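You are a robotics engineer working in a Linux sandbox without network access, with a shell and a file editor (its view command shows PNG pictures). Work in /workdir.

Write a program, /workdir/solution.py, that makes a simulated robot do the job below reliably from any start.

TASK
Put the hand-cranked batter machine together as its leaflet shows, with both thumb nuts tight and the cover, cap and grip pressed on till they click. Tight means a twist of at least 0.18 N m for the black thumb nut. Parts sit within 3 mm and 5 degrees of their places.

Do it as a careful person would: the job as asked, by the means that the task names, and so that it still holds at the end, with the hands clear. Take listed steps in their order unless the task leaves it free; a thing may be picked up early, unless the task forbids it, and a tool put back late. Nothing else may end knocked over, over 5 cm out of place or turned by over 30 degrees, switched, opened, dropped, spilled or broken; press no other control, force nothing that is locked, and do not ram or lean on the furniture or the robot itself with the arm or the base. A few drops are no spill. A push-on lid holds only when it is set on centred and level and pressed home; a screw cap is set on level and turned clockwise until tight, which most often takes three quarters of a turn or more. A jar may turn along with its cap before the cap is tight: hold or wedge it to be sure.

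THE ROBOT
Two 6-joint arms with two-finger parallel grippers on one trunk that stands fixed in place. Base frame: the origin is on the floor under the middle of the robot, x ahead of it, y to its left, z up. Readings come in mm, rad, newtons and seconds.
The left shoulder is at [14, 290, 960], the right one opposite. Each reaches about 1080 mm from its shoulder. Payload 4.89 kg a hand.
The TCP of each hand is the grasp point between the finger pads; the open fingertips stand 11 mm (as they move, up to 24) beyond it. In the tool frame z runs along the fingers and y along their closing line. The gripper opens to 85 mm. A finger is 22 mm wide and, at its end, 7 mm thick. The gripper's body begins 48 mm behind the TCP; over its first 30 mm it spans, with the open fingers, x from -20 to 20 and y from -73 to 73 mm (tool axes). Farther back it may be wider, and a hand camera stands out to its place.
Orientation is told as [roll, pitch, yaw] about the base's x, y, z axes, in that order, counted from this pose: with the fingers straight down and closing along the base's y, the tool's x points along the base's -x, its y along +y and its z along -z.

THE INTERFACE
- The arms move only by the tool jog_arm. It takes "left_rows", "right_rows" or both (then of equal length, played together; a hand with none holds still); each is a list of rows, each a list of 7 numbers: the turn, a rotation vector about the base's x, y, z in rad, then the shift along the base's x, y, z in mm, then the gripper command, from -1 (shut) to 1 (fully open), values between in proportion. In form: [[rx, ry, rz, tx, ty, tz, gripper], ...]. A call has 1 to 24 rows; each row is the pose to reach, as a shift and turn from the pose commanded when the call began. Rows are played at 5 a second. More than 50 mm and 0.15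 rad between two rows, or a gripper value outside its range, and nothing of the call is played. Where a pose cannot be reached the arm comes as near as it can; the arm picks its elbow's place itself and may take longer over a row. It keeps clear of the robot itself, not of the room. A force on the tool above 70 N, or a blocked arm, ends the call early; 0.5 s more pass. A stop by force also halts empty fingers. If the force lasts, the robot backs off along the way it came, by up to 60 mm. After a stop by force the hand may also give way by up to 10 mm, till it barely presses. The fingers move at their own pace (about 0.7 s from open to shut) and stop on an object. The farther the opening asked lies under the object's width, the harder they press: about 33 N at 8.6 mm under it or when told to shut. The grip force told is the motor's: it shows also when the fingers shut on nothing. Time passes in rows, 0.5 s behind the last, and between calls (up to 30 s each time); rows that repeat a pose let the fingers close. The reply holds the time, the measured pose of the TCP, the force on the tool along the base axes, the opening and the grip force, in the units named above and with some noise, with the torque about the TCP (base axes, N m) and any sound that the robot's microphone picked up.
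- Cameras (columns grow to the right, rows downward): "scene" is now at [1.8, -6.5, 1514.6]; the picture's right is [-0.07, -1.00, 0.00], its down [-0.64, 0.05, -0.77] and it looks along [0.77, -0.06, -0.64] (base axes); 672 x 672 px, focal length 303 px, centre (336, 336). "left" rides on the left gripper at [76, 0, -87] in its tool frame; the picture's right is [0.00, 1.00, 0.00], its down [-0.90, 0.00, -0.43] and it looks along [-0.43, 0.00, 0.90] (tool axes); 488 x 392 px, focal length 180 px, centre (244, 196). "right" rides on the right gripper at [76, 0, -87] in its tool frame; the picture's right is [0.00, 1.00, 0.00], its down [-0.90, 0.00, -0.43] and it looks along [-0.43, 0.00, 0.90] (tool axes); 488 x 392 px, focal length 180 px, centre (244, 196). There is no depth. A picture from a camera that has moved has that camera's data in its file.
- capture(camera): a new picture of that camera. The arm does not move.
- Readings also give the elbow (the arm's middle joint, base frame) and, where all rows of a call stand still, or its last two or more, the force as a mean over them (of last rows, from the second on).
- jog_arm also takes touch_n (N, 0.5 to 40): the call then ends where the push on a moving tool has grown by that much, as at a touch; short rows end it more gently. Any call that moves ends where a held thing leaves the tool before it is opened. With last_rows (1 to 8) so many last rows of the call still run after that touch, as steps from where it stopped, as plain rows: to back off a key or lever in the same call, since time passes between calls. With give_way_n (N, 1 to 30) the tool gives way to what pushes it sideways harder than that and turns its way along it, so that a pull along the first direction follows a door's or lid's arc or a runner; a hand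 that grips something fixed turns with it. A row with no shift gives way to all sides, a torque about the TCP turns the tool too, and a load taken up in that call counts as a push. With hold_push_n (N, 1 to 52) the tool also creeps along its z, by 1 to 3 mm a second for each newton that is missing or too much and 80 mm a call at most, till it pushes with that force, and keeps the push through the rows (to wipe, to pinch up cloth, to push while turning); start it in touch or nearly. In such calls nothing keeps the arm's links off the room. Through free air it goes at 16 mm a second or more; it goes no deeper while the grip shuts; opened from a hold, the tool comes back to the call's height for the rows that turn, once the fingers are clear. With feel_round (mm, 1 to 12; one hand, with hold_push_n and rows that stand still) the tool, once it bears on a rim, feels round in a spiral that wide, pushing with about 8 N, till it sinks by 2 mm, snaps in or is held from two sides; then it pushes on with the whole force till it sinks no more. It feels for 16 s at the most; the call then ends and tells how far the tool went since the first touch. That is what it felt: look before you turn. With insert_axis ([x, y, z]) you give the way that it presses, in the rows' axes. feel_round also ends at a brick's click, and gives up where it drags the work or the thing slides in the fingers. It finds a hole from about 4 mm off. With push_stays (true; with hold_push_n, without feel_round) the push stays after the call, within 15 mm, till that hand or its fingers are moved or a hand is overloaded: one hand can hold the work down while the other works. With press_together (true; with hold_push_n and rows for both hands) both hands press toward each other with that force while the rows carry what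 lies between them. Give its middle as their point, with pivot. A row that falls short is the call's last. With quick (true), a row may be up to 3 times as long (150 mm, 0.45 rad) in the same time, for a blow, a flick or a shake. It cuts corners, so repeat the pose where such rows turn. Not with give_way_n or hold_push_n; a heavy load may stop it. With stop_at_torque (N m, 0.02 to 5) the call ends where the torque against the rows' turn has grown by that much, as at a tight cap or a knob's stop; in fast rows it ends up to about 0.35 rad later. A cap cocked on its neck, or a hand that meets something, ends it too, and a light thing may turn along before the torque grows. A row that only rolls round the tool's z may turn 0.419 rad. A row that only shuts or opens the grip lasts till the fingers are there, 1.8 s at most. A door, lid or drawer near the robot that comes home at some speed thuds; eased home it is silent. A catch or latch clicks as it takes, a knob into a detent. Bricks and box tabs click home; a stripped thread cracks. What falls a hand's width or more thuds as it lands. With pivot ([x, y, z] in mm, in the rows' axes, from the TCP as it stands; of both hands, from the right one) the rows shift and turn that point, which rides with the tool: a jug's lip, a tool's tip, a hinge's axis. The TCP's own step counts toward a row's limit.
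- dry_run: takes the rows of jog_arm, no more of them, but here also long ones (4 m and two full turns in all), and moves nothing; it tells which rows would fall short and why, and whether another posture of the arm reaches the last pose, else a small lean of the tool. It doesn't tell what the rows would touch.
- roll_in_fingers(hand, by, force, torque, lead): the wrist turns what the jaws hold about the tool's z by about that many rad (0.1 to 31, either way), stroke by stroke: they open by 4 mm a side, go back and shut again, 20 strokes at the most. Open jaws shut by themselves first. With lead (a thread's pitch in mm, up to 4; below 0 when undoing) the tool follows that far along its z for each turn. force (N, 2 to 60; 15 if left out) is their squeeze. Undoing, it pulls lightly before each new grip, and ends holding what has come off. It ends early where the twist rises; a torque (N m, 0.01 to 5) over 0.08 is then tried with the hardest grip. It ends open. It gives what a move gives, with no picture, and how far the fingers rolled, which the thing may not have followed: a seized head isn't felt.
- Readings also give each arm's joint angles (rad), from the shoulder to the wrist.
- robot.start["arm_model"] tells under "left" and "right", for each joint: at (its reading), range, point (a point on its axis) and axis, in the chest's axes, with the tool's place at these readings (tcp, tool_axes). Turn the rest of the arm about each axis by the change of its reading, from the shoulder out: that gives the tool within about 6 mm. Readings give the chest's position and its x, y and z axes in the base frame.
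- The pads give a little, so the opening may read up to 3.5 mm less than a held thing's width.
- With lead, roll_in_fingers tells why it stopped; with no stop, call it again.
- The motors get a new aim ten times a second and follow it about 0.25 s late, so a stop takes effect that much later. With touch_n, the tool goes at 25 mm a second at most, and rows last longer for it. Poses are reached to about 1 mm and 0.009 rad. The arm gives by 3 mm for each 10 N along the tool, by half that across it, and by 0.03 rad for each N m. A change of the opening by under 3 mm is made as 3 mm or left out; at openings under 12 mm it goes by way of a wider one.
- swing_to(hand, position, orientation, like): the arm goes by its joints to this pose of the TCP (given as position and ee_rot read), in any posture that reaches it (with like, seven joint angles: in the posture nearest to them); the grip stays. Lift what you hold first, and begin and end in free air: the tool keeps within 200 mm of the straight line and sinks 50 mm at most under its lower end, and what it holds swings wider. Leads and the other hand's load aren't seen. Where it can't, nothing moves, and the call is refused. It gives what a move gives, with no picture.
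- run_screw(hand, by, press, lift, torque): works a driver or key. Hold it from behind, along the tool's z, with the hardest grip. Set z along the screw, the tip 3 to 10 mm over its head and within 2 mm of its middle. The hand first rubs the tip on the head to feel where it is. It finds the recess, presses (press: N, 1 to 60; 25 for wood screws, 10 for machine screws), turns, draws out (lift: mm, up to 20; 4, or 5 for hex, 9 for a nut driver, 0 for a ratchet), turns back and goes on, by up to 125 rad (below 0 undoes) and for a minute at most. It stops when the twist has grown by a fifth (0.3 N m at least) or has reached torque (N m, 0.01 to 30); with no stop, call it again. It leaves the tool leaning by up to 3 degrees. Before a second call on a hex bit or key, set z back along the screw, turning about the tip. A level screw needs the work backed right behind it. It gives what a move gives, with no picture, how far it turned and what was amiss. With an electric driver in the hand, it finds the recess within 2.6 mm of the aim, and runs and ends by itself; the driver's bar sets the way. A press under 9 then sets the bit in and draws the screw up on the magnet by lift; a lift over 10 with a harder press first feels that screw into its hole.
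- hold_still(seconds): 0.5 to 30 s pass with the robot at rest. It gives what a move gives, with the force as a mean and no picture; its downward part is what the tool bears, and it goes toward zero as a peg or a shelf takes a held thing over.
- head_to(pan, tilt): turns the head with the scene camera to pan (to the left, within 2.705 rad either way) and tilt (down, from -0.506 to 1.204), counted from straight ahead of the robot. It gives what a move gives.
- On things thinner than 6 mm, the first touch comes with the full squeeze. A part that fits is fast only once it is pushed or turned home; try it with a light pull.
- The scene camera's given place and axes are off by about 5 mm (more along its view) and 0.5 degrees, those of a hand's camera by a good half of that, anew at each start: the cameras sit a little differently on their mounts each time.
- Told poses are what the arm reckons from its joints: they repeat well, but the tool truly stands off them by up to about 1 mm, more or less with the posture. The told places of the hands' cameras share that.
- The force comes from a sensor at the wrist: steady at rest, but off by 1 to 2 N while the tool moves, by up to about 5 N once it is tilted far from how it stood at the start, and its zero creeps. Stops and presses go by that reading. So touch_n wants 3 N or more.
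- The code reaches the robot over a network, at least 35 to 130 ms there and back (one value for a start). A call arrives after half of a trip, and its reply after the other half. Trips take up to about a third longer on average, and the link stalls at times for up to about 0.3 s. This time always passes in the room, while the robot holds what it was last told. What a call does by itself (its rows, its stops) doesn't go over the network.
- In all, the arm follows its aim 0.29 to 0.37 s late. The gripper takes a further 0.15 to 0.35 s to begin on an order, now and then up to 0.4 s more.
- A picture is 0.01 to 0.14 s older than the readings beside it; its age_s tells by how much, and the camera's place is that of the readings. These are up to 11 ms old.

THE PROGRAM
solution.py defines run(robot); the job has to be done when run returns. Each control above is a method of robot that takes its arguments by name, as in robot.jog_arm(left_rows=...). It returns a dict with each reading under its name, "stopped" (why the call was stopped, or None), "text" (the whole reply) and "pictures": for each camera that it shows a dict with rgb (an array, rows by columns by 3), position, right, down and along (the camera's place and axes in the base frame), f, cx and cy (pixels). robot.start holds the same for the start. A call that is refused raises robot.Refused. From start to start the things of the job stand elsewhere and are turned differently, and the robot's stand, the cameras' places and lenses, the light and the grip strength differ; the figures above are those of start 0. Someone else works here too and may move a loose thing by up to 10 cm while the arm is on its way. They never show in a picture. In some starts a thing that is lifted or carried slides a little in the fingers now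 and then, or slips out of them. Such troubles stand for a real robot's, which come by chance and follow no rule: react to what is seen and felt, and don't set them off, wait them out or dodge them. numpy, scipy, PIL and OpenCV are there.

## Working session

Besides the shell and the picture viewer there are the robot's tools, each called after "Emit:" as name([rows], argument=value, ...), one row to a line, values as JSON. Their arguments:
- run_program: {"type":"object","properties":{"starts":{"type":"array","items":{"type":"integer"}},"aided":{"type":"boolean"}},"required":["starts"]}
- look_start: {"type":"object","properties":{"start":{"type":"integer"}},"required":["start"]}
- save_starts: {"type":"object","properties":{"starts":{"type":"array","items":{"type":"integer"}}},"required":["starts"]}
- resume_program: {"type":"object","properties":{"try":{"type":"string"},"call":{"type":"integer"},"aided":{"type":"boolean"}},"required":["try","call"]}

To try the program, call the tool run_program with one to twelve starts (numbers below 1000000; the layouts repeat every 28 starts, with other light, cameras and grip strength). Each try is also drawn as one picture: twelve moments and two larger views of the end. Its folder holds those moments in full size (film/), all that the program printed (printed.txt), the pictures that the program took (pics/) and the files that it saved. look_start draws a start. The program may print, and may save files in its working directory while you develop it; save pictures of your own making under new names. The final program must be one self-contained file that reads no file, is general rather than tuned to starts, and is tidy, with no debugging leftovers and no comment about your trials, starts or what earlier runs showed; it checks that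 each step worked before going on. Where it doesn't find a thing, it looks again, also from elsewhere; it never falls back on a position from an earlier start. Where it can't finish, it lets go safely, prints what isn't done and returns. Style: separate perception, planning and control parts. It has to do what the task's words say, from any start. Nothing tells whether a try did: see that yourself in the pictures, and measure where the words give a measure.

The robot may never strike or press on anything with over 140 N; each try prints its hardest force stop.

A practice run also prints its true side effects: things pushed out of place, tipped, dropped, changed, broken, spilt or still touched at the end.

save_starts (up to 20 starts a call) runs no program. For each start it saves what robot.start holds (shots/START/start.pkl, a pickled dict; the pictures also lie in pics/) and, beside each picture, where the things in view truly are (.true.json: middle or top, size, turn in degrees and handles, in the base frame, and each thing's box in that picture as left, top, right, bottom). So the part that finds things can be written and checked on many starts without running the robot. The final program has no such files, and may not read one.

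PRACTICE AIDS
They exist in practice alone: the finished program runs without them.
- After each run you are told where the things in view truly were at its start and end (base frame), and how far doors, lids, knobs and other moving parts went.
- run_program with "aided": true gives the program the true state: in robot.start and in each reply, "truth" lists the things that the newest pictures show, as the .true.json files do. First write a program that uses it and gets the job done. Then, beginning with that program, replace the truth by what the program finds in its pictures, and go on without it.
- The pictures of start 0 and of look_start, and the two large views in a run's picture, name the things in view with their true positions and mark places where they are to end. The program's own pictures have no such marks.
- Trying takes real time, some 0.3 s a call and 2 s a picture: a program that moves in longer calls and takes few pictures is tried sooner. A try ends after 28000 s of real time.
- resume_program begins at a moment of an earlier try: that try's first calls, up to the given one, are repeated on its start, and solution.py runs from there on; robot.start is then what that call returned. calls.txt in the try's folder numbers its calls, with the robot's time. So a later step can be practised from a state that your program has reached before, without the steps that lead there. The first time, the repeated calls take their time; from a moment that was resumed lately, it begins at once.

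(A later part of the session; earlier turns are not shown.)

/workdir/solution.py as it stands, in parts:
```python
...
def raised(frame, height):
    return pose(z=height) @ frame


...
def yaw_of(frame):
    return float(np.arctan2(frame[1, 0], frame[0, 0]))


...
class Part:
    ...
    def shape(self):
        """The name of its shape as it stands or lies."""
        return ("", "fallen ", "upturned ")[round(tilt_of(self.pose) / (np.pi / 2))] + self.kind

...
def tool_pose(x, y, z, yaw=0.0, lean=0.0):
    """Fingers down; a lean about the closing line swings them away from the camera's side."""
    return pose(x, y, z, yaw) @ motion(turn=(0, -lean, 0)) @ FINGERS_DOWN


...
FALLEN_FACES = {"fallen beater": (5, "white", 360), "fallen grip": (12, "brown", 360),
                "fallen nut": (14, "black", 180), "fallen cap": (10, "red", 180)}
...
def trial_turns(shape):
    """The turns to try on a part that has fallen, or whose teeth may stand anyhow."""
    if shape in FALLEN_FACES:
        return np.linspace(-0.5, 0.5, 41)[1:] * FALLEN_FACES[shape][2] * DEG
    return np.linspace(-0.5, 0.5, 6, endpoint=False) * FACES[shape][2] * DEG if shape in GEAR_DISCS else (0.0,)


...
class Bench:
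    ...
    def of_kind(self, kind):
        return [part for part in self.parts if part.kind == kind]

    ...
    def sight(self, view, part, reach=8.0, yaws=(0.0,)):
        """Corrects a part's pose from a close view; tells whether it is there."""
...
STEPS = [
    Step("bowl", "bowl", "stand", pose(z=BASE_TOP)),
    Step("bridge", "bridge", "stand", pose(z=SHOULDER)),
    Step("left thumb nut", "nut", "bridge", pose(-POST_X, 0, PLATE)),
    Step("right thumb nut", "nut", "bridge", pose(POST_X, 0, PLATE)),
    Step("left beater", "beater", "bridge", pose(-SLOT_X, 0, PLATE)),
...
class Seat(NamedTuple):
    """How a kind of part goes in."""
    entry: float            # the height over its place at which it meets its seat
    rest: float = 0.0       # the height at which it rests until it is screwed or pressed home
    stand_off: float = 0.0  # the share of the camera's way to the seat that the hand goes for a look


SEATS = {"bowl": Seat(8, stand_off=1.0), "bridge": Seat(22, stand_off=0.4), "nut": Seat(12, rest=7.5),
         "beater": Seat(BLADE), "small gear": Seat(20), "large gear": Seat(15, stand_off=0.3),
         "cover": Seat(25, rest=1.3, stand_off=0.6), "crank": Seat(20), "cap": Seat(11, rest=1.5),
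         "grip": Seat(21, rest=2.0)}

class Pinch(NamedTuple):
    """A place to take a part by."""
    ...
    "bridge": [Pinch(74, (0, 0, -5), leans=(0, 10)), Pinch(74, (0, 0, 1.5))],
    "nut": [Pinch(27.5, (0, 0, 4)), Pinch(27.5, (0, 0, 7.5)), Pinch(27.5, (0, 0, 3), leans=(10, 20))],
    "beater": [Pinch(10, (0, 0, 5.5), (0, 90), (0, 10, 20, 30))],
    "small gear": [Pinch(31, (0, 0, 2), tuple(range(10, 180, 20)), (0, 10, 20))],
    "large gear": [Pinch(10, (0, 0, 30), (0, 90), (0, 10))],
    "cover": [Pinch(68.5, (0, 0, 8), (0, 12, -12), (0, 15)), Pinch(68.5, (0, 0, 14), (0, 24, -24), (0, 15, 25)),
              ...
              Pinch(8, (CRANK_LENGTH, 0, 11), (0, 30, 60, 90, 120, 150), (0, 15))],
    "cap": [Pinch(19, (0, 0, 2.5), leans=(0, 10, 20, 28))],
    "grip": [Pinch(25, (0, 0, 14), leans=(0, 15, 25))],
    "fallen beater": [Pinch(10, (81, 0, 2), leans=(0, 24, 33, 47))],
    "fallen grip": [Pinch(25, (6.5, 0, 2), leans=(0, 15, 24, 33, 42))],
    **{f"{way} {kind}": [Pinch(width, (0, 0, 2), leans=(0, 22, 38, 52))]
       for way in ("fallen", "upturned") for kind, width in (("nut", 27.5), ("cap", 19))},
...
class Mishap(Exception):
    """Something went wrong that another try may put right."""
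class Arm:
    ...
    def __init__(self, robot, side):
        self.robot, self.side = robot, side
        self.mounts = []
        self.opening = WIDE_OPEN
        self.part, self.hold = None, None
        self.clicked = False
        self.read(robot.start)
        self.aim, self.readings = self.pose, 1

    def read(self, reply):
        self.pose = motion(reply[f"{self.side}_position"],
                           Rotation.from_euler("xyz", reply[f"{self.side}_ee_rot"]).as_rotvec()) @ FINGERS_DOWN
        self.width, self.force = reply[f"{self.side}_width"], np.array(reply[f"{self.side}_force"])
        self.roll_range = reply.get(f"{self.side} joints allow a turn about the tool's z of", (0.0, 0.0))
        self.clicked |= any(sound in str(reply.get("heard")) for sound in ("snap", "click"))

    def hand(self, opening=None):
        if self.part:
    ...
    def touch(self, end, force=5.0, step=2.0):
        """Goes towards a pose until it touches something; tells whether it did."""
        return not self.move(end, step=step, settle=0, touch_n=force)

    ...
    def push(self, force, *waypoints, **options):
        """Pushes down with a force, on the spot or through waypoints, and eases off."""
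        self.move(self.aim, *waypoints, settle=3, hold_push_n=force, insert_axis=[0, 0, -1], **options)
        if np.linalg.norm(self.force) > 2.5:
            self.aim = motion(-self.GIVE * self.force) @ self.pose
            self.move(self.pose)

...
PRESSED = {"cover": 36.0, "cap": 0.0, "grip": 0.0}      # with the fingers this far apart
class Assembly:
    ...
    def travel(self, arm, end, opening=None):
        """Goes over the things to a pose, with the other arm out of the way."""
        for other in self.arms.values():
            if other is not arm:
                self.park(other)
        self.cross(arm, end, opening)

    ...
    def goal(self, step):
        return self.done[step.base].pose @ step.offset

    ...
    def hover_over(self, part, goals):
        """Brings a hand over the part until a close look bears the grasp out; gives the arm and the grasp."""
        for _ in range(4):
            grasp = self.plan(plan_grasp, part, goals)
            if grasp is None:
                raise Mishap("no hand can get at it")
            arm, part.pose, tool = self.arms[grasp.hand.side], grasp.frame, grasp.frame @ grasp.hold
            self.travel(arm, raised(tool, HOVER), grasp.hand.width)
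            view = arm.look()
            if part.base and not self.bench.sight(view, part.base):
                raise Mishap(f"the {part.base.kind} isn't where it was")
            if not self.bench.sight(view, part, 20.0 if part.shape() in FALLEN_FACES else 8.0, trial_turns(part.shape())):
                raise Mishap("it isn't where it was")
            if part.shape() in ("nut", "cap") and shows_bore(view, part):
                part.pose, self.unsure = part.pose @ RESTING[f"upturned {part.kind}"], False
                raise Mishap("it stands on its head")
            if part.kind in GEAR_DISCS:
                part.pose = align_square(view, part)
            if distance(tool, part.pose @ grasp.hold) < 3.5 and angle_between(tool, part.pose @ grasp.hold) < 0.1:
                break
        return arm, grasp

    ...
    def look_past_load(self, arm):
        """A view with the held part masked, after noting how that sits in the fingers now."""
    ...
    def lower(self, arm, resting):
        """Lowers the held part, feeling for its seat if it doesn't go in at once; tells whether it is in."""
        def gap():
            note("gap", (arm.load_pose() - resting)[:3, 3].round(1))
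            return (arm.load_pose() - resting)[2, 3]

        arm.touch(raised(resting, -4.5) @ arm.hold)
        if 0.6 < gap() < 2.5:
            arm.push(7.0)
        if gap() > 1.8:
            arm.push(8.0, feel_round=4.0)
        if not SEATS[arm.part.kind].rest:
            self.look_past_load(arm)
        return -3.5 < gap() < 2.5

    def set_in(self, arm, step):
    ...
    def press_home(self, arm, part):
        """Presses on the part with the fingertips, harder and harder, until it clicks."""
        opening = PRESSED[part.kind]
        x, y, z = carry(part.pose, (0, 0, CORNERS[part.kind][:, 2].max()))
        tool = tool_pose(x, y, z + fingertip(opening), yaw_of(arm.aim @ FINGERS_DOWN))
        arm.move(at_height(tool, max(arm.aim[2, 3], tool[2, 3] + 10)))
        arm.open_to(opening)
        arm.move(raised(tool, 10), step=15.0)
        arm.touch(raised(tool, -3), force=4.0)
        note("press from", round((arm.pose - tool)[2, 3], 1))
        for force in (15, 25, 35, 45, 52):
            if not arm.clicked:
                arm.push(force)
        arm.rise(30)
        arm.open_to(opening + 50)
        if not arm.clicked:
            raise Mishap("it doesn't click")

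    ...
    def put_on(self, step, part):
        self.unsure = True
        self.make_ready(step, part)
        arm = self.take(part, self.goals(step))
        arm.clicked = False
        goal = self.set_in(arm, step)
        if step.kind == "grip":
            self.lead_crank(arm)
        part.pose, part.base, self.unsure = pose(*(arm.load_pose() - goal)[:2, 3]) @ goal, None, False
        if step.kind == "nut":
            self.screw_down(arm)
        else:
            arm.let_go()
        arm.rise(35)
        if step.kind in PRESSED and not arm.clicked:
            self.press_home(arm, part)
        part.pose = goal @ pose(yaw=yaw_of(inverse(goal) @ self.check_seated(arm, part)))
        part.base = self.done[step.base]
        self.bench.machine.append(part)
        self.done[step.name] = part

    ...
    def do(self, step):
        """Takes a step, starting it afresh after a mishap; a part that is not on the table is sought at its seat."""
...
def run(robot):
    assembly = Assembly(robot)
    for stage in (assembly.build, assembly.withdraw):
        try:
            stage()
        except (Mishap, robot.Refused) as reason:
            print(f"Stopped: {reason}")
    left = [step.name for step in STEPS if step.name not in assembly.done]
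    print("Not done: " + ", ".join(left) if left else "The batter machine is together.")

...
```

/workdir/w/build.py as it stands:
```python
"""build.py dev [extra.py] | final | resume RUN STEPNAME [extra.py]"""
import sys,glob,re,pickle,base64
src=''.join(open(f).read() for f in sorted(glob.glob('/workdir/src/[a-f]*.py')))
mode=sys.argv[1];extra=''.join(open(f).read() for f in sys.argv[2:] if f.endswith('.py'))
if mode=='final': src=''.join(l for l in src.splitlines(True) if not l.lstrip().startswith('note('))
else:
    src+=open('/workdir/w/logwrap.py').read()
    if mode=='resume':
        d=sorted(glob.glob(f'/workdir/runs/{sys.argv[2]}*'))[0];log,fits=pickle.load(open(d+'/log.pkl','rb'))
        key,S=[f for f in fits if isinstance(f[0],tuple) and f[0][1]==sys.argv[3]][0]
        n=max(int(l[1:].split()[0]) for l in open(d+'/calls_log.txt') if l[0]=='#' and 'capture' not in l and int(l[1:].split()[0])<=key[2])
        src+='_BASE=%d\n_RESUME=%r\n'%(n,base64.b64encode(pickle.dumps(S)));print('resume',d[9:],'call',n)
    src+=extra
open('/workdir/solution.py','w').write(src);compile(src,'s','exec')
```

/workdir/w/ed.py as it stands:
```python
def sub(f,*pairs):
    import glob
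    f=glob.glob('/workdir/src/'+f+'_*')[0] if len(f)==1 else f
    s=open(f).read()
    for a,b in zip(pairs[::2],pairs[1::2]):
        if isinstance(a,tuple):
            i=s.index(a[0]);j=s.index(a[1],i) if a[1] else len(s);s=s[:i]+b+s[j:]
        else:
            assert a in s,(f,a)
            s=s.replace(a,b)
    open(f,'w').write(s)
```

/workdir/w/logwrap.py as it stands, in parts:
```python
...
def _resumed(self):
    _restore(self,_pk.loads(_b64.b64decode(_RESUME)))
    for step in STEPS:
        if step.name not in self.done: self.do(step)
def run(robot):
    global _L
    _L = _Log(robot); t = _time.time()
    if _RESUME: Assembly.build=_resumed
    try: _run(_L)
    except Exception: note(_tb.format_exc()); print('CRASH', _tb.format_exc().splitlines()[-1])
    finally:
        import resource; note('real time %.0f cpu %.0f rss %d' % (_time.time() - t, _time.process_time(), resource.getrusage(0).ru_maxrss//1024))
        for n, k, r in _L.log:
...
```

```bash
cd /workdir && cp -r src w/src_025 && python - <<'E'
exec(open('w/ed.py').read())
sub('d','''the hand goes for a look
''','''the hand goes for a look
    slack: float = 1.8      # how far above its rest it may stop and yet be in
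    feel: float = 4.0       # how widely it may feel round without dragging its seat along
''',
'''"crank": Seat(20), "cap": Seat(11, rest=1.5),
         "grip": Seat(21, rest=2.0)}''','''"crank": Seat(20), "cap": Seat(11, rest=1.5, slack=3.0),
         "grip": Seat(21, rest=3.0, slack=4.0, feel=2.0)}''',
'leans=(0, 24, 33, 47)','leans=(0, 12, 24, 33, 47)','leans=(0, 22, 38, 52)','leans=(0, 12, 22, 38, 52)',
'''(0, 10, 20))],
    "large gear": [Pinch(10, (0, 0, 30), (0, 90), (0, 10))],''','''(0, 10, 20, 35))],
    "large gear": [Pinch(10, (0, 0, 30), (0, 90), (0, 10, 25))],''',
'Pinch(27.5, (0, 0, 3), leans=(10, 20))','Pinch(27.5, (0, 0, 3), leans=(10, 20, 35))',
'leans=(0, 10, 20, 28))','leans=(0, 10, 20, 28, 40))')
sub('e','''        self.clicked = False
''','''        self.clicked, self.pops = False, 0
''','''for sound in ("snap", "click"))
''','''for sound in ("snap", "click"))
        self.pops += str(reply.get("heard")).count("pop")
''')
sub('f','''        arm.touch(raised(resting, -4.5) @ arm.hold)
        if 0.6 < gap() < 2.5:
            arm.push(7.0)
        if gap() > 1.8:
            arm.push(8.0, feel_round=4.0)
        if not SEATS[arm.part.kind].rest:
            self.look_past_load(arm)
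        return -3.5 < gap() < 2.5
''','''        seat = SEATS[arm.part.kind]
        arm.touch(raised(resting, -4.5) @ arm.hold)
        if 0.6 < gap() < seat.slack + 0.7:
            arm.push(7.0)
        if gap() > seat.slack:
            arm.push(8.0, feel_round=seat.feel)
        if not seat.rest:
            self.look_past_load(arm)
        return -3.5 < gap() < seat.slack + 0.7
''',
'harder and harder, until it clicks."""','harder and harder, until it clicks; tells whether it did."""',
'''        if not arm.clicked:
            raise Mishap("it doesn't click")
''','''        return arm.clicked

    def press_again(self, arm):
        """Presses on the clipped parts in turn, until whatever was heard to spring off has clicked again."""
        for part in self.bench.machine:
            if arm.pops and part.kind in PRESSED:
                arm.clicked = False
                self.travel(arm, tool_pose(*raised(part.pose, 100)[:3, 3], yaw_of(self.done["bridge"].pose)))
                arm.pops -= self.press_home(arm, part)
''',
'''        if step.kind in PRESSED and not arm.clicked:
            self.press_home(arm, part)
''','''        if step.kind in PRESSED and not (arm.clicked or self.press_home(arm, part)):
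            raise Mishap("it doesn't click")
''',
'''            self.do(step)

''','''            self.do(step)
            for arm in self.arms.values():
                self.press_again(arm)

    def left_to_do(self):
        sprung = ["pressing home a part that sprang off" for arm in self.arms.values() if arm.pops]
        return [step.name for step in STEPS if step.name not in self.done] + sprung

''',
'''    left = [step.name for step in STEPS if step.name not in assembly.done]
''','''    left = assembly.left_to_do()
''',
'''            if not self.bench.sight(view, part, 20.0 if part.shape() in FALLEN_FACES else 8.0, trial_turns(part.shape())):
''','''            reach = 20.0 if part.shape() in FALLEN_FACES else 8.0
            if not self.bench.sight(view, part, reach, trial_turns(part.shape())):
''')
sub('w/logwrap.py','''        if step.name not in self.done: self.do(step)
''','''        if step.name not in self.done: self.do(step)
    for arm in self.arms.values(): self.press_again(arm)
''')
E
cat > w/x_a.py <<'E'

_r0=_restore
def _restore(A,S):
    _r0(A,S);A.arms['right'].pops=1
    g=A.bench.of_kind('grip')[0];g.pose=A.goal(STEPS[-1]);g.base=A.done['crank'];A.done['grip']=g;A.bench.machine.append(g)
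    for a in A.arms.values(): a.opening=a.width
E
python w/build.py resume 025_start45 grip w/x_a.py;  sed -i 's/^_BASE=[0-9]*/_BASE=541/' solution.py; grep -n "^#53[0-9]" runs/025_start45/calls_log.txt | grep -c heard
```

```text
resume runs/025_start45 call 428
1
```

Emit:
resume_program(try="runs/025_start45", call=541, aided=true)

```text
start 45: the program ran to its end; ended at 1218 s after 12 calls; force stops 0; side effects: none; picture: runs/026_start45/film.png
truly, at the start (base frame, mm): batter machine stand middle [744.0, -46.0, 813.0], turned -88.0 degrees; enamel batter bowl middle [717.0, 241.0, 786.0], turned -97.0 degrees; gear bridge middle [898.0, 267.0, 762.0], turned -71.0 degrees; paddle beater middle [892.0, -345.0, 809.0], turned -55.0 degrees; small gear middle [631.0, -194.0, 746.0], turned -97.0 degrees; paddle beater middle [938.0, -411.0, 809.0], turned -55.0 degrees; small gear middle [861.0, -194.0, 746.0], turned -84.0 degrees; large gear middle [665.0, -309.0, 764.0], turned -104.0 degrees; crank arm middle [617.0, 77.0, 755.0], turned -92.0 degrees; black thumb nut middle [636.0, -5.0, 748.0], turned -93.0 degrees; black thumb nut middle [631.0, -55.0, 748.0], turned -79.0 degrees; gear cover middle [770.0, -336.0, 754.0], turned -100.0 degrees; red hub cap middle [858.0, -137.0, 747.0], turned -121.0 degrees; wooden crank grip middle [621.0, -122.0, 758.0], turned -79.0 degrees; beater holder middle [915.0, -378.0, 792.0], turned -55.0 degrees; samovar urn middle [786.0, -695.0, 796.0], turned -90.0 degrees
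truly, at the end (base frame, mm): batter machine stand middle [744.0, -45.0, 813.0], turned -88.0 degrees; enamel batter bowl middle [745.0, -45.0, 802.0], turned -128.0 degrees; gear bridge middle [744.0, -45.0, 874.0], turned -88.0 degrees; paddle beater middle [742.0, -5.0, 839.0], turned -90.0 degrees; small gear middle [742.0, -5.0, 883.0], turned 92.0 degrees; paddle beater middle [746.0, -86.0, 839.0], turned -87.0 degrees; small gear middle [746.0, -86.0, 883.0], turned -87.0 degrees; large gear middle [744.0, -46.0, 899.0], turned -89.0 degrees; crank arm middle [744.0, -72.0, 918.0], turned -90.0 degrees; black thumb nut middle [741.0, 58.0, 882.0], turned -91.0 degrees; black thumb nut middle [748.0, -149.0, 882.0], turned -124.0 degrees; gear cover middle [744.0, -45.0, 888.0], turned -84.0 degrees; red hub cap middle [744.0, -46.0, 922.0], turned 170.0 degrees; wooden crank grip middle [744.0, -101.0, 930.0], turned 164.0 degrees
The batter machine is together.
```

```bash
cd /workdir && grep -c snap runs/026_start45/calls_log.txt; python w/build.py dev
```

```text
1
```

Emit:
run_program(starts=[116,117,118,119,120,121,122,123,124,125,126,127])

```text
start 116: the program ran to its end; ended at 768 s after 350 calls; force stops 0; side effects: none; picture: runs/027_start116/film.png
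truly, at the start (base frame, mm): batter machine stand middle [772.0, -30.0, 813.0], turned -77.0 degrees; enamel batter bowl middle [706.0, 231.0, 786.0], turned -74.0 degrees; gear bridge middle [875.0, 263.0, 762.0], turned -90.0 degrees; paddle beater middle [976.0, -289.0, 809.0], turned -88.0 degrees; small gear middle [640.0, -183.0, 746.0], turned -69.0 degrees; paddle beater middle [978.0, -370.0, 809.0], turned -88.0 degrees; small gear middle [700.0, -230.0, 746.0], turned -77.0 degrees; large gear middle [674.0, -339.0, 764.0], turned -107.0 degrees; crank arm middle [619.0, 74.0, 755.0], turned -79.0 degrees; black thumb nut middle [651.0, -6.0, 748.0], turned -92.0 degrees; black thumb nut middle [634.0, -66.0, 748.0], turned -77.0 degrees; gear cover middle [833.0, -305.0, 754.0], turned -93.0 degrees; wooden crank grip middle [638.0, -116.0, 758.0], turned -82.0 degrees; samovar urn middle [786.0, -695.0, 796.0], turned -90.0 degrees; drying rest middle [875.0, 263.0, 746.0], turned -90.0 degrees; vent ring middle [670.0, -770.0, 752.0], turned -90.0 degrees
truly, at the end (base frame, mm): batter machine stand middle [772.0, -30.0, 813.0], turned -77.0 degrees; enamel batter bowl middle [771.0, -29.0, 802.0], turned -94.0 degrees; gear bridge middle [772.0, -30.0, 874.0], turned -77.0 degrees; paddle beater middle [763.0, 9.0, 839.0], turned -77.0 degrees; small gear middle [763.0, 10.0, 883.0], turned 103.0 degrees; paddle beater middle [781.0, -70.0, 839.0], turned -77.0 degrees; small gear middle [781.0, -70.0, 883.0], turned -77.0 degrees; large gear middle [772.0, -31.0, 899.0], turned -77.0 degrees; crank arm middle [777.0, -56.0, 918.0], turned -78.0 degrees; black thumb nut middle [749.0, 71.0, 882.0], turned -107.0 degrees; black thumb nut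 middle [795.0, -131.0, 882.0], turned -138.0 degrees; gear cover middle [772.0, -30.0, 888.0], turned -77.0 degrees; red hub cap middle [772.0, -31.0, 922.0], turned -133.0 degrees; wooden crank grip middle [784.0, -85.0, 930.0], turned -70.0 degrees
The batter machine is together.

start 117: the program ran to its end; ended at 976 s after 421 calls; force stops 0; side effects: none; picture: runs/027_start117/film.png
truly, at the start (base frame, mm): batter machine stand middle [765.0, -35.0, 813.0], turned -81.0 degrees; enamel batter bowl middle [690.0, 238.0, 786.0], turned -93.0 degrees; gear bridge middle [903.0, 259.0, 762.0], turned -107.0 degrees; paddle beater middle [944.0, -342.0, 809.0], turned -84.0 degrees; small gear middle [635.0, -203.0, 746.0], turned -93.0 degrees; paddle beater middle [953.0, -423.0, 809.0], turned -84.0 degrees; small gear middle [696.0, -208.0, 746.0], turned -80.0 degrees; large gear middle [641.0, -295.0, 764.0], turned -69.0 degrees; crank arm middle [650.0, 87.0, 755.0], turned -89.0 degrees; black thumb nut middle [638.0, 9.0, 748.0], turned -94.0 degrees; black thumb nut middle [628.0, -60.0, 748.0], turned -88.0 degrees; gear cover middle [773.0, -319.0, 754.0], turned -62.0 degrees; red hub cap middle [922.0, -187.0, 747.0], turned -85.0 degrees; wooden crank grip middle [641.0, -156.0, 758.0], turned -86.0 degrees; beater holder middle [948.0, -382.0, 792.0], turned -84.0 degrees
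truly, at the end (base frame, mm): batter machine stand middle [765.0, -35.0, 813.0], turned -81.0 degrees; enamel batter bowl middle [764.0, -34.0, 802.0], turned -115.0 degrees; gear bridge middle [764.0, -35.0, 874.0], turned -81.0 degrees; paddle beater middle [757.0, 5.0, 839.0], turned -81.0 degrees; small gear middle [757.0, 6.0, 883.0], turned 101.0 degrees; paddle beater middle [771.0, -75.0, 839.0], turned -81.0 degrees; small gear middle [771.0, -76.0, 883.0], turned -80.0 degrees; large gear middle [764.0, -35.0, 899.0], turned -82.0 degrees; crank arm middle [767.0, -61.0, 918.0], turned -81.0 degrees; black thumb nut middle [748.0, 68.0, 882.0], turned -62.0 degrees; black thumb nut middle [782.0, -137.0, 882.0], turned -109.0 degrees; gear cover middle [764.0, -35.0, 888.0], turned -81.0 degrees; red hub cap middle [764.0, -35.0, 922.0], turned -76.0 degrees; wooden crank grip middle [772.0, -90.0, 930.0], turned -92.0 degrees
left small gear: the fingers didn't close on it as they should
crank: it doesn't go in
The batter machine is together.

start 118: the program ran to its end; ended at 816 s after 376 calls; force stops 0; side effects: none; picture: runs/027_start118/film.png
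truly, at the start (base frame, mm): batter machine stand middle [763.0, -2.0, 813.0], turned -90.0 degrees; enamel batter bowl middle [709.0, 260.0, 786.0], turned -78.0 degrees; gear bridge middle [900.0, 213.0, 762.0], turned -92.0 degrees; paddle beater middle [881.0, -335.0, 809.0], turned -95.0 degrees; small gear middle [630.0, -199.0, 746.0], turned -82.0 degrees; paddle beater middle [875.0, -416.0, 809.0], turned -95.0 degrees; small gear middle [787.0, -164.0, 746.0], turned -89.0 degrees; large gear middle [685.0, -329.0, 764.0], turned -84.0 degrees; crank arm middle [613.0, 106.0, 755.0], turned -102.0 degrees; black thumb nut middle [654.0, -1.0, 748.0], turned -103.0 degrees; black thumb nut middle [653.0, -56.0, 748.0], turned -101.0 degrees; gear cover middle [898.0, -207.0, 754.0], turned -77.0 degrees; red hub cap middle [699.0, -242.0, 747.0], turned -122.0 degrees; wooden crank grip middle [605.0, -53.0, 758.0], turned -94.0 degrees; beater holder middle [878.0, -376.0, 792.0], turned -95.0 degrees; samovar urn middle [786.0, -695.0, 796.0], turned -90.0 degrees
truly, at the end (base frame, mm): batter machine stand middle [763.0, -2.0, 813.0], turned -90.0 degrees; enamel batter bowl middle [763.0, -3.0, 802.0], turned -109.0 degrees; gear bridge middle [763.0, -3.0, 874.0], turned -90.0 degrees; paddle beater middle [764.0, 38.0, 839.0], turned -89.0 degrees; small gear middle [763.0, -45.0, 883.0], turned -89.0 degrees; paddle beater middle [763.0, -44.0, 839.0], turned -89.0 degrees; small gear middle [764.0, 39.0, 883.0], turned 91.0 degrees; large gear middle [763.0, -3.0, 899.0], turned -90.0 degrees; crank arm middle [763.0, -30.0, 918.0], turned -90.0 degrees; black thumb nut middle [762.0, 102.0, 882.0], turned -112.0 degrees; black thumb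 nut middle [764.0, -106.0, 882.0], turned -143.0 degrees; gear cover middle [763.0, -3.0, 888.0], turned -90.0 degrees; red hub cap middle [763.0, -4.0, 922.0], turned -17.0 degrees; wooden crank grip middle [763.0, -59.0, 930.0], turned -94.0 degrees; beater holder middle [878.0, -376.0, 792.0], turned -95.0 degrees
right small gear: it slipped out of the fingers
The batter machine is together.

start 119: the program ran to its end; ended at 796 s after 366 calls; force stops 0; side effects: none; picture: runs/027_start119/film.png
truly, at the start (base frame, mm): batter machine stand middle [806.0, -52.0, 813.0], turned -92.0 degrees; enamel batter bowl middle [680.0, 216.0, 786.0], turned -88.0 degrees; gear bridge middle [877.0, 276.0, 762.0], turned -86.0 degrees; paddle beater middle [919.0, -241.0, 809.0], turned -103.0 degrees; small gear middle [665.0, -203.0, 746.0], turned -106.0 degrees; paddle beater middle [901.0, -321.0, 809.0], turned -103.0 degrees; small gear middle [721.0, -228.0, 746.0], turned -88.0 degrees; large gear middle [675.0, -348.0, 764.0], turned -100.0 degrees; crank arm middle [701.0, 24.0, 755.0], turned -95.0 degrees; black thumb nut middle [690.0, -117.0, 748.0], turned -93.0 degrees; black thumb nut middle [622.0, -6.0, 748.0], turned -91.0 degrees; gear cover middle [765.0, -331.0, 754.0], turned -88.0 degrees; red hub cap middle [812.0, -238.0, 747.0], turned -118.0 degrees; wooden crank grip middle [627.0, -122.0, 758.0], turned -76.0 degrees
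truly, at the end (base frame, mm): batter machine stand middle [806.0, -52.0, 813.0], turned -92.0 degrees; enamel batter bowl middle [806.0, -51.0, 802.0], turned -59.0 degrees; gear bridge middle [807.0, -52.0, 874.0], turned -92.0 degrees; paddle beater middle [808.0, -12.0, 839.0], turned -92.0 degrees; small gear middle [806.0, -93.0, 883.0], turned -92.0 degrees; paddle beater middle [806.0, -93.0, 839.0], turned -92.0 degrees; small gear middle [808.0, -12.0, 883.0], turned 89.0 degrees; large gear middle [807.0, -53.0, 899.0], turned -93.0 degrees; crank arm middle [806.0, -79.0, 918.0], turned -92.0 degrees; black thumb nut middle [802.0, -155.0, 882.0], turned -124.0 degrees; black thumb nut middle [810.0, 52.0, 882.0], turned -174.0 degrees; gear cover middle [807.0, -52.0, 888.0], turned -92.0 degrees; red hub cap middle [807.0, -53.0, 922.0], turned -61.0 degrees; wooden crank grip middle [804.0, -108.0, 930.0], turned -79.0 degrees
large gear: the fingers didn't close on it as they should
The batter machine is together.

start 120: the program ran to its end; ended at 834 s after 384 calls; force stops 0; side effects: none; picture: runs/027_start120/film.png
truly, at the start (base frame, mm): batter machine stand middle [805.0, -35.0, 813.0], turned -100.0 degrees; enamel batter bowl middle [685.0, 239.0, 786.0], turned -82.0 degrees; gear bridge middle [910.0, 274.0, 762.0], turned -95.0 degrees; paddle beater middle [944.0, -313.0, 809.0], turned -70.0 degrees; small gear middle [631.0, -216.0, 746.0], turned -62.0 degrees; paddle beater middle [972.0, -389.0, 809.0], turned -70.0 degrees; small gear middle [705.0, -225.0, 746.0], turned -73.0 degrees; large gear middle [636.0, -297.0, 764.0], turned -70.0 degrees; crank arm middle [620.0, 76.0, 755.0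], turned -89.0 degrees; black thumb nut middle [672.0, -4.0, 748.0], turned -74.0 degrees; black thumb nut middle [652.0, -53.0, 748.0], turned -101.0 degrees; gear cover middle [775.0, -358.0, 754.0], turned -100.0 degrees; red hub cap middle [851.0, -248.0, 747.0], turned -108.0 degrees; wooden crank grip middle [636.0, -161.0, 758.0], turned -112.0 degrees; beater holder middle [958.0, -351.0, 792.0], turned -70.0 degrees; samovar urn middle [786.0, -695.0, 796.0], turned -90.0 degrees
truly, at the end (base frame, mm): batter machine stand middle [805.0, -35.0, 813.0], turned -100.0 degrees; enamel batter bowl middle [805.0, -35.0, 802.0], turned -59.0 degrees; gear bridge middle [806.0, -36.0, 874.0], turned -100.0 degrees; paddle beater middle [812.0, 4.0, 839.0], turned -100.0 degrees; small gear middle [799.0, -76.0, 883.0], turned -100.0 degrees; paddle beater middle [799.0, -76.0, 839.0], turned -100.0 degrees; small gear middle [812.0, 5.0, 883.0], turned 80.0 degrees; large gear middle [806.0, -36.0, 899.0], turned -100.0 degrees; crank arm middle [801.0, -62.0, 918.0], turned -101.0 degrees; black thumb nut middle [823.0, 67.0, 882.0], turned -145.0 degrees; black thumb nut middle [787.0, -137.0, 882.0], turned -111.0 degrees; gear cover middle [806.0, -36.0, 888.0], turned -100.0 degrees; red hub cap middle [806.0, -37.0, 922.0], turned -115.0 degrees; wooden crank grip middle [795.0, -91.0, 930.0], turned -108.0 degrees
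right thumb nut: it isn't where it was
crank: it slipped out of the fingers
The batter machine is together.

start 121: the program ran to its end; ended at 725 s after 343 calls; force stops 0; side effects: none; picture: runs/027_start121/film.png
truly, at the start (base frame, mm): batter machine stand middle [791.0, -33.0, 813.0], turned -81.0 degrees; enamel batter bowl middle [715.0, 231.0, 786.0], turned -89.0 degrees; gear bridge middle [880.0, 265.0, 762.0], turned -94.0 degrees; paddle beater middle [902.0, -335.0, 809.0], turned -62.0 degrees; small gear middle [680.0, -239.0, 746.0], turned -70.0 degrees; paddle beater middle [940.0, -407.0, 809.0], turned -62.0 degrees; small gear middle [757.0, -202.0, 746.0], turned -82.0 degrees; large gear middle [652.0, -332.0, 764.0], turned -115.0 degrees; crank arm middle [667.0, 76.0, 755.0], turned -101.0 degrees; black thumb nut middle [649.0, -12.0, 748.0], turned -88.0 degrees; black thumb nut middle [660.0, -65.0, 748.0], turned -72.0 degrees; gear cover middle [757.0, -352.0, 754.0], turned -78.0 degrees; red hub cap middle [805.0, -233.0, 747.0], turned -127.0 degrees; wooden crank grip middle [654.0, -120.0, 758.0], turned -91.0 degrees; beater holder middle [921.0, -371.0, 792.0], turned -62.0 degrees
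truly, at the end (base frame, mm): batter machine stand middle [791.0, -33.0, 813.0], turned -81.0 degrees; enamel batter bowl middle [790.0, -34.0, 802.0], turned -154.0 degrees; gear bridge middle [790.0, -34.0, 874.0], turned -81.0 degrees; paddle beater middle [783.0, 6.0, 839.0], turned -81.0 degrees; small gear middle [796.0, -75.0, 883.0], turned -82.0 degrees; paddle beater middle [796.0, -75.0, 839.0], turned -82.0 degrees; small gear middle [783.0, 6.0, 883.0], turned 99.0 degrees; large gear middle [790.0, -34.0, 899.0], turned -81.0 degrees; crank arm middle [793.0, -61.0, 918.0], turned -82.0 degrees; black thumb nut middle [775.0, 70.0, 882.0], turned -78.0 degrees; black thumb nut middle [806.0, -136.0, 882.0], turned -124.0 degrees; gear cover middle [790.0, -34.0, 888.0], turned -81.0 degrees; red hub cap middle [790.0, -35.0, 922.0], turned -72.0 degrees; wooden crank grip middle [798.0, -89.0, 930.0], turned -97.0 degrees
The batter machine is together.

start 122: the program ran to its end; ended at 736 s after 347 calls; force stops 0; side effects: none; picture: runs/027_start122/film.png
truly, at the start (base frame, mm): batter machine stand middle [823.0, -25.0, 813.0], turned -95.0 degrees; enamel batter bowl middle [740.0, 216.0, 786.0], turned -84.0 degrees; gear bridge middle [905.0, 260.0, 762.0], turned -88.0 degrees; paddle beater middle [956.0, -325.0, 809.0], turned -73.0 degrees; small gear middle [704.0, -100.0, 746.0], turned -103.0 degrees; paddle beater middle [980.0, -403.0, 809.0], turned -73.0 degrees; small gear middle [659.0, -233.0, 746.0], turned -97.0 degrees; large gear middle [648.0, -319.0, 764.0], turned -109.0 degrees; crank arm middle [703.0, 68.0, 755.0], turned -69.0 degrees; black thumb nut middle [700.0, -33.0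, 748.0], turned -70.0 degrees; black thumb nut middle [613.0, 7.0, 748.0], turned -77.0 degrees; gear cover middle [798.0, -344.0, 754.0], turned -75.0 degrees; red hub cap middle [868.0, -204.0, 747.0], turned -78.0 degrees; wooden crank grip middle [653.0, -77.0, 758.0], turned -84.0 degrees; beater holder middle [968.0, -364.0, 792.0], turned -73.0 degrees; samovar urn middle [786.0, -695.0, 796.0], turned -90.0 degrees
truly, at the end (base frame, mm): batter machine stand middle [823.0, -25.0, 813.0], turned -95.0 degrees; enamel batter bowl middle [823.0, -24.0, 802.0], turned -56.0 degrees; gear bridge middle [823.0, -24.0, 874.0], turned -96.0 degrees; paddle beater middle [828.0, 17.0, 839.0], turned -96.0 degrees; small gear middle [828.0, 17.0, 883.0], turned 84.0 degrees; paddle beater middle [819.0, -65.0, 839.0], turned -96.0 degrees; small gear middle [819.0, -65.0, 883.0], turned -96.0 degrees; large gear middle [823.0, -24.0, 899.0], turned -96.0 degrees; crank arm middle [820.0, -51.0, 918.0], turned -96.0 degrees; black thumb nut middle [833.0, 79.0, 882.0], turned -124.0 degrees; black thumb nut middle [813.0, -128.0, 882.0], turned -81.0 degrees; gear cover middle [823.0, -24.0, 888.0], turned -96.0 degrees; red hub cap middle [823.0, -25.0, 922.0], turned -39.0 degrees; wooden crank grip middle [817.0, -80.0, 930.0], turned -76.0 degrees
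The batter machine is together.

start 123: the program ran to its end; ended at 147 s after 62 calls; force stops 0; side effects: cm bridge is still touched; picture: runs/027_start123/film.png
truly, at the start (base frame, mm): batter machine stand middle [782.0, -22.0, 813.0], turned -89.0 degrees; enamel batter bowl middle [699.0, 274.0, 786.0], turned -77.0 degrees; gear bridge middle [926.0, 110.0, 762.0], turned -82.0 degrees; paddle beater middle [922.0, -321.0, 809.0], turned -62.0 degrees; small gear middle [634.0, -210.0, 746.0], turned -87.0 degrees; paddle beater middle [960.0, -392.0, 809.0], turned -62.0 degrees; small gear middle [742.0, -185.0, 746.0], turned -84.0 degrees; large gear middle [654.0, -319.0, 764.0], turned -120.0 degrees; crank arm middle [659.0, 68.0, 755.0], turned -111.0 degrees; black thumb nut middle [652.0, -9.0, 748.0], turned -121.0 degrees; black thumb nut middle [667.0, -69.0, 748.0], turned -97.0 degrees; gear cover middle [760.0, -334.0, 754.0], turned -85.0 degrees; wooden crank grip middle [684.0, -215.0, 758.0], turned -114.0 degrees
truly, at the end (base frame, mm): batter machine stand middle [782.0, -22.0, 813.0], turned -89.0 degrees; enamel batter bowl middle [782.0, -23.0, 802.0], turned -123.0 degrees; gear bridge middle [780.0, -21.0, 912.0], turned -91.0 degrees; paddle beater middle [922.0, -321.0, 809.0], turned -62.0 degrees; small gear middle [634.0, -210.0, 746.0], turned -87.0 degrees; paddle beater middle [960.0, -392.0, 809.0], turned -62.0 degrees; small gear middle [742.0, -185.0, 746.0], turned -84.0 degrees; large gear middle [654.0, -319.0, 764.0], turned -120.0 degrees; crank arm middle [659.0, 68.0, 755.0], turned -111.0 degrees; black thumb nut middle [652.0, -9.0, 748.0], turned -121.0 degrees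; black thumb nut middle [667.0, -69.0, 748.0], turned -97.0 degrees; gear cover middle [760.0, -334.0, 754.0], turned -85.0 degrees; wooden crank grip middle [684.0, -215.0, 758.0], turned -114.0 degrees; drying rest middle [926.0, 110.0, 746.0], turned -82.0 degrees; batter machine leaflet middle [1136.0, 0.0, 873.0], turned -96.0 degrees; beater holder middle [941.0, -357.0, 792.0], turned -62.0 degrees
bridge: it doesn't go in
bridge: there is no way there
bridge: there is no way there
bridge: there is no way there
bridge: there is no way there
bridge: there is no way there
Stopped: the bridge failed 6 times
Stopped: there is no way there
Not done: bridge, left thumb nut, right thumb nut, left beater, right beater, left small gear, right small gear, large gear, cover, crank, cap, grip

start 124: the program ran to its end; ended at 757 s after 347 calls; force stops 0; side effects: none; picture: runs/027_start124/film.png
truly, at the start (base frame, mm): batter machine stand middle [760.0, 12.0, 813.0], turned -88.0 degrees; enamel batter bowl middle [713.0, 273.0, 786.0], turned -109.0 degrees; gear bridge middle [905.0, 159.0, 762.0], turned -101.0 degrees; paddle beater middle [922.0, -293.0, 809.0], turned -86.0 degrees; small gear middle [629.0, -199.0, 746.0], turned -82.0 degrees; paddle beater middle [928.0, -374.0, 809.0], turned -86.0 degrees; small gear middle [704.0, -179.0, 746.0], turned -59.0 degrees; large gear middle [650.0, -283.0, 764.0], turned -102.0 degrees; crank arm middle [642.0, 101.0, 755.0], turned -85.0 degrees; black thumb nut middle [652.0, 24.0, 748.0], turned -100.0 degrees; black thumb nut middle [762.0, -155.0, 748.0], turned -89.0 degrees; gear cover middle [801.0, -364.0, 754.0], turned -73.0 degrees; red hub cap middle [882.0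, -225.0, 747.0], turned -118.0 degrees; wooden crank grip middle [746.0, -235.0, 758.0], turned -64.0 degrees; beater holder middle [925.0, -333.0, 792.0], turned -86.0 degrees; samovar urn middle [786.0, -695.0, 796.0], turned -90.0 degrees
truly, at the end (base frame, mm): batter machine stand middle [760.0, 12.0, 813.0], turned -88.0 degrees; enamel batter bowl middle [759.0, 11.0, 802.0], turned -136.0 degrees; gear bridge middle [760.0, 11.0, 874.0], turned -89.0 degrees; paddle beater middle [759.0, 52.0, 839.0], turned -88.0 degrees; small gear middle [762.0, -30.0, 883.0], turned -88.0 degrees; paddle beater middle [761.0, -29.0, 839.0], turned -89.0 degrees; small gear middle [759.0, 53.0, 883.0], turned 91.0 degrees; large gear middle [760.0, 11.0, 899.0], turned -89.0 degrees; crank arm middle [761.0, -16.0, 918.0], turned -88.0 degrees; black thumb nut middle [757.0, 116.0, 882.0], turned -111.0 degrees; black thumb nut middle [763.0, -92.0, 882.0], turned -125.0 degrees; gear cover middle [760.0, 11.0, 888.0], turned -89.0 degrees; red hub cap middle [760.0, 10.0, 922.0], turned -41.0 degrees; wooden crank grip middle [762.0, -45.0, 930.0], turned -46.0 degrees
The batter machine is together.

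start 125: the program ran to its end; ended at 862 s after 383 calls; force stops 0; side effects: none; picture: runs/027_start125/film.png
truly, at the start (base frame, mm): batter machine stand middle [757.0, -2.0, 813.0], turned -91.0 degrees; enamel batter bowl middle [705.0, 251.0, 786.0], turned -95.0 degrees; gear bridge middle [918.0, 135.0, 762.0], turned -83.0 degrees; paddle beater middle [905.0, -229.0, 809.0], turned -71.0 degrees; small gear middle [611.0, -206.0, 746.0], turned -90.0 degrees; paddle beater middle [930.0, -306.0, 809.0], turned -71.0 degrees; small gear middle [771.0, -164.0, 746.0], turned -101.0 degrees; large gear middle [667.0, -287.0, 764.0], turned -92.0 degrees; crank arm middle [603.0, 11.0, 755.0], turned -89.0 degrees; black thumb nut middle [654.0, 97.0, 748.0], turned -105.0 degrees; black thumb nut middle [715.0, -173.0, 748.0], turned -88.0 degrees; gear cover middle [795.0, -318.0, 754.0], turned -89.0 degrees; red hub cap middle [879.0, -105.0, 747.0], turned -100.0 degrees; wooden crank grip middle [658.0, -123.0, 758.0], turned -88.0 degrees; drying rest middle [918.0, 135.0, 746.0], turned -83.0 degrees; beater holder middle [917.0, -268.0, 792.0], turned -71.0 degrees
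truly, at the end (base frame, mm): batter machine stand middle [757.0, -2.0, 813.0], turned -91.0 degrees; enamel batter bowl middle [757.0, -3.0, 802.0], turned -129.0 degrees; gear bridge middle [757.0, -3.0, 874.0], turned -91.0 degrees; paddle beater middle [757.0, 37.0, 839.0], turned -91.0 degrees; small gear middle [756.0, -44.0, 883.0], turned -91.0 degrees; paddle beater middle [756.0, -44.0, 839.0], turned -91.0 degrees; small gear middle [757.0, 38.0, 883.0], turned 89.0 degrees; large gear middle [757.0, -3.0, 899.0], turned -93.0 degrees; crank arm middle [755.0, -30.0, 918.0], turned -92.0 degrees; black thumb nut middle [759.0, 102.0, 882.0], turned -135.0 degrees; black thumb nut middle [755.0, -106.0, 882.0], turned -165.0 degrees; gear cover middle [757.0, -3.0, 888.0], turned -91.0 degrees; red hub cap middle [757.0, -4.0, 922.0], turned -148.0 degrees; wooden crank grip middle [754.0, -59.0, 930.0], turned -75.0 degrees
right thumb nut: it isn't where it was
left small gear: it slipped out of the fingers
The batter machine is together.

start 126: the program ran to its end; ended at 756 s after 350 calls; force stops 0; side effects: none; picture: runs/027_start126/film.png
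truly, at the start (base frame, mm): batter machine stand middle [765.0, -41.0, 813.0], turned -95.0 degrees; enamel batter bowl middle [694.0, 276.0, 786.0], turned -87.0 degrees; gear bridge middle [893.0, 223.0, 762.0], turned -94.0 degrees; paddle beater middle [941.0, -339.0, 809.0], turned -121.0 degrees; small gear middle [647.0, -186.0, 746.0], turned -96.0 degrees; paddle beater middle [899.0, -409.0, 809.0], turned -121.0 degrees; small gear middle [709.0, -221.0, 746.0], turned -89.0 degrees; large gear middle [683.0, -313.0, 764.0], turned -101.0 degrees; crank arm middle [649.0, 96.0, 755.0], turned -88.0 degrees; black thumb nut middle [639.0, 2.0, 748.0], turned -99.0 degrees; black thumb nut middle [623.0, -70.0, 748.0], turned -73.0 degrees; gear cover middle [779.0, -376.0, 754.0], turned -98.0 degrees; red hub cap middle [876.0, -234.0, 747.0], turned -72.0 degrees; wooden crank grip middle [652.0, -130.0, 758.0], turned -83.0 degrees; drying rest middle [893.0, 223.0, 746.0], turned -94.0 degrees
truly, at the end (base frame, mm): batter machine stand middle [765.0, -41.0, 813.0], turned -95.0 degrees; enamel batter bowl middle [765.0, -43.0, 802.0], turned -137.0 degrees; gear bridge middle [765.0, -41.0, 874.0], turned -95.0 degrees; paddle beater middle [768.0, -1.0, 839.0], turned -95.0 degrees; small gear middle [768.0, 0.0, 883.0], turned 86.0 degrees; paddle beater middle [763.0, -82.0, 839.0], turned -95.0 degrees; small gear middle [763.0, -82.0, 883.0], turned -95.0 degrees; large gear middle [766.0, -42.0, 899.0], turned 85.0 degrees; crank arm middle [763.0, -68.0, 918.0], turned -96.0 degrees; black thumb nut middle [774.0, 62.0, 882.0], turned -107.0 degrees; black thumb nut middle [756.0, -145.0, 882.0], turned -50.0 degrees; gear cover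 middle [765.0, -41.0, 888.0], turned -95.0 degrees; red hub cap middle [766.0, -42.0, 922.0], turned -122.0 degrees; wooden crank grip middle [760.0, -97.0, 930.0], turned -73.0 degrees
The batter machine is together.

start 127: the program ran to its end; ended at 764 s after 368 calls; force stops 0; side effects: none; picture: runs/027_start127/film.png
truly, at the start (base frame, mm): batter machine stand middle [806.0, -49.0, 813.0], turned -93.0 degrees; enamel batter bowl middle [701.0, 259.0, 786.0], turned -102.0 degrees; gear bridge middle [883.0, 249.0, 762.0], turned -77.0 degrees; paddle beater middle [883.0, -261.0, 809.0], turned -70.0 degrees; small gear middle [623.0, -244.0, 746.0], turned -69.0 degrees; paddle beater middle [910.0, -338.0, 809.0], turned -70.0 degrees; small gear middle [707.0, -253.0, 746.0], turned -86.0 degrees; large gear middle [642.0, -312.0, 764.0], turned -91.0 degrees; crank arm middle [633.0, 107.0, 755.0], turned -94.0 degrees; black thumb nut middle [654.0, 25.0, 748.0], turned -98.0 degrees; black thumb nut middle [698.0, -21.0, 748.0], turned -90.0 degrees; gear cover middle [775.0, -330.0, 754.0], turned -90.0 degrees; red hub cap middle [694.0, -131.0, 747.0], turned -82.0 degrees; wooden crank grip middle [635.0, -188.0, 758.0], turned -124.0 degrees; drying rest middle [883.0, 249.0, 746.0], turned -77.0 degrees; beater holder middle [896.0, -300.0, 792.0], turned -70.0 degrees
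truly, at the end (base frame, mm): batter machine stand middle [806.0, -49.0, 813.0], turned -93.0 degrees; enamel batter bowl middle [805.0, -48.0, 802.0], turned -179.0 degrees; gear bridge middle [806.0, -49.0, 874.0], turned -93.0 degrees; paddle beater middle [808.0, -8.0, 839.0], turned -93.0 degrees; small gear middle [808.0, -8.0, 883.0], turned 87.0 degrees; paddle beater middle [803.0, -89.0, 839.0], turned -93.0 degrees; small gear middle [803.0, -90.0, 883.0], turned -93.0 degrees; large gear middle [806.0, -49.0, 899.0], turned -94.0 degrees; crank arm middle [803.0, -76.0, 918.0], turned -94.0 degrees; black thumb nut middle [800.0, -152.0, 882.0], turned -71.0 degrees; black thumb nut middle [812.0, 55.0, 882.0], turned -108.0 degrees; gear cover middle [806.0, -49.0, 888.0], turned -93.0 degrees; red hub cap middle [806.0, -50.0, 922.0], turned -56.0 degrees; wooden crank grip middle [801.0, -105.0, 930.0], turned -127.0 degrees
left small gear: it slipped out of the fingers
The batter machine is together.
```

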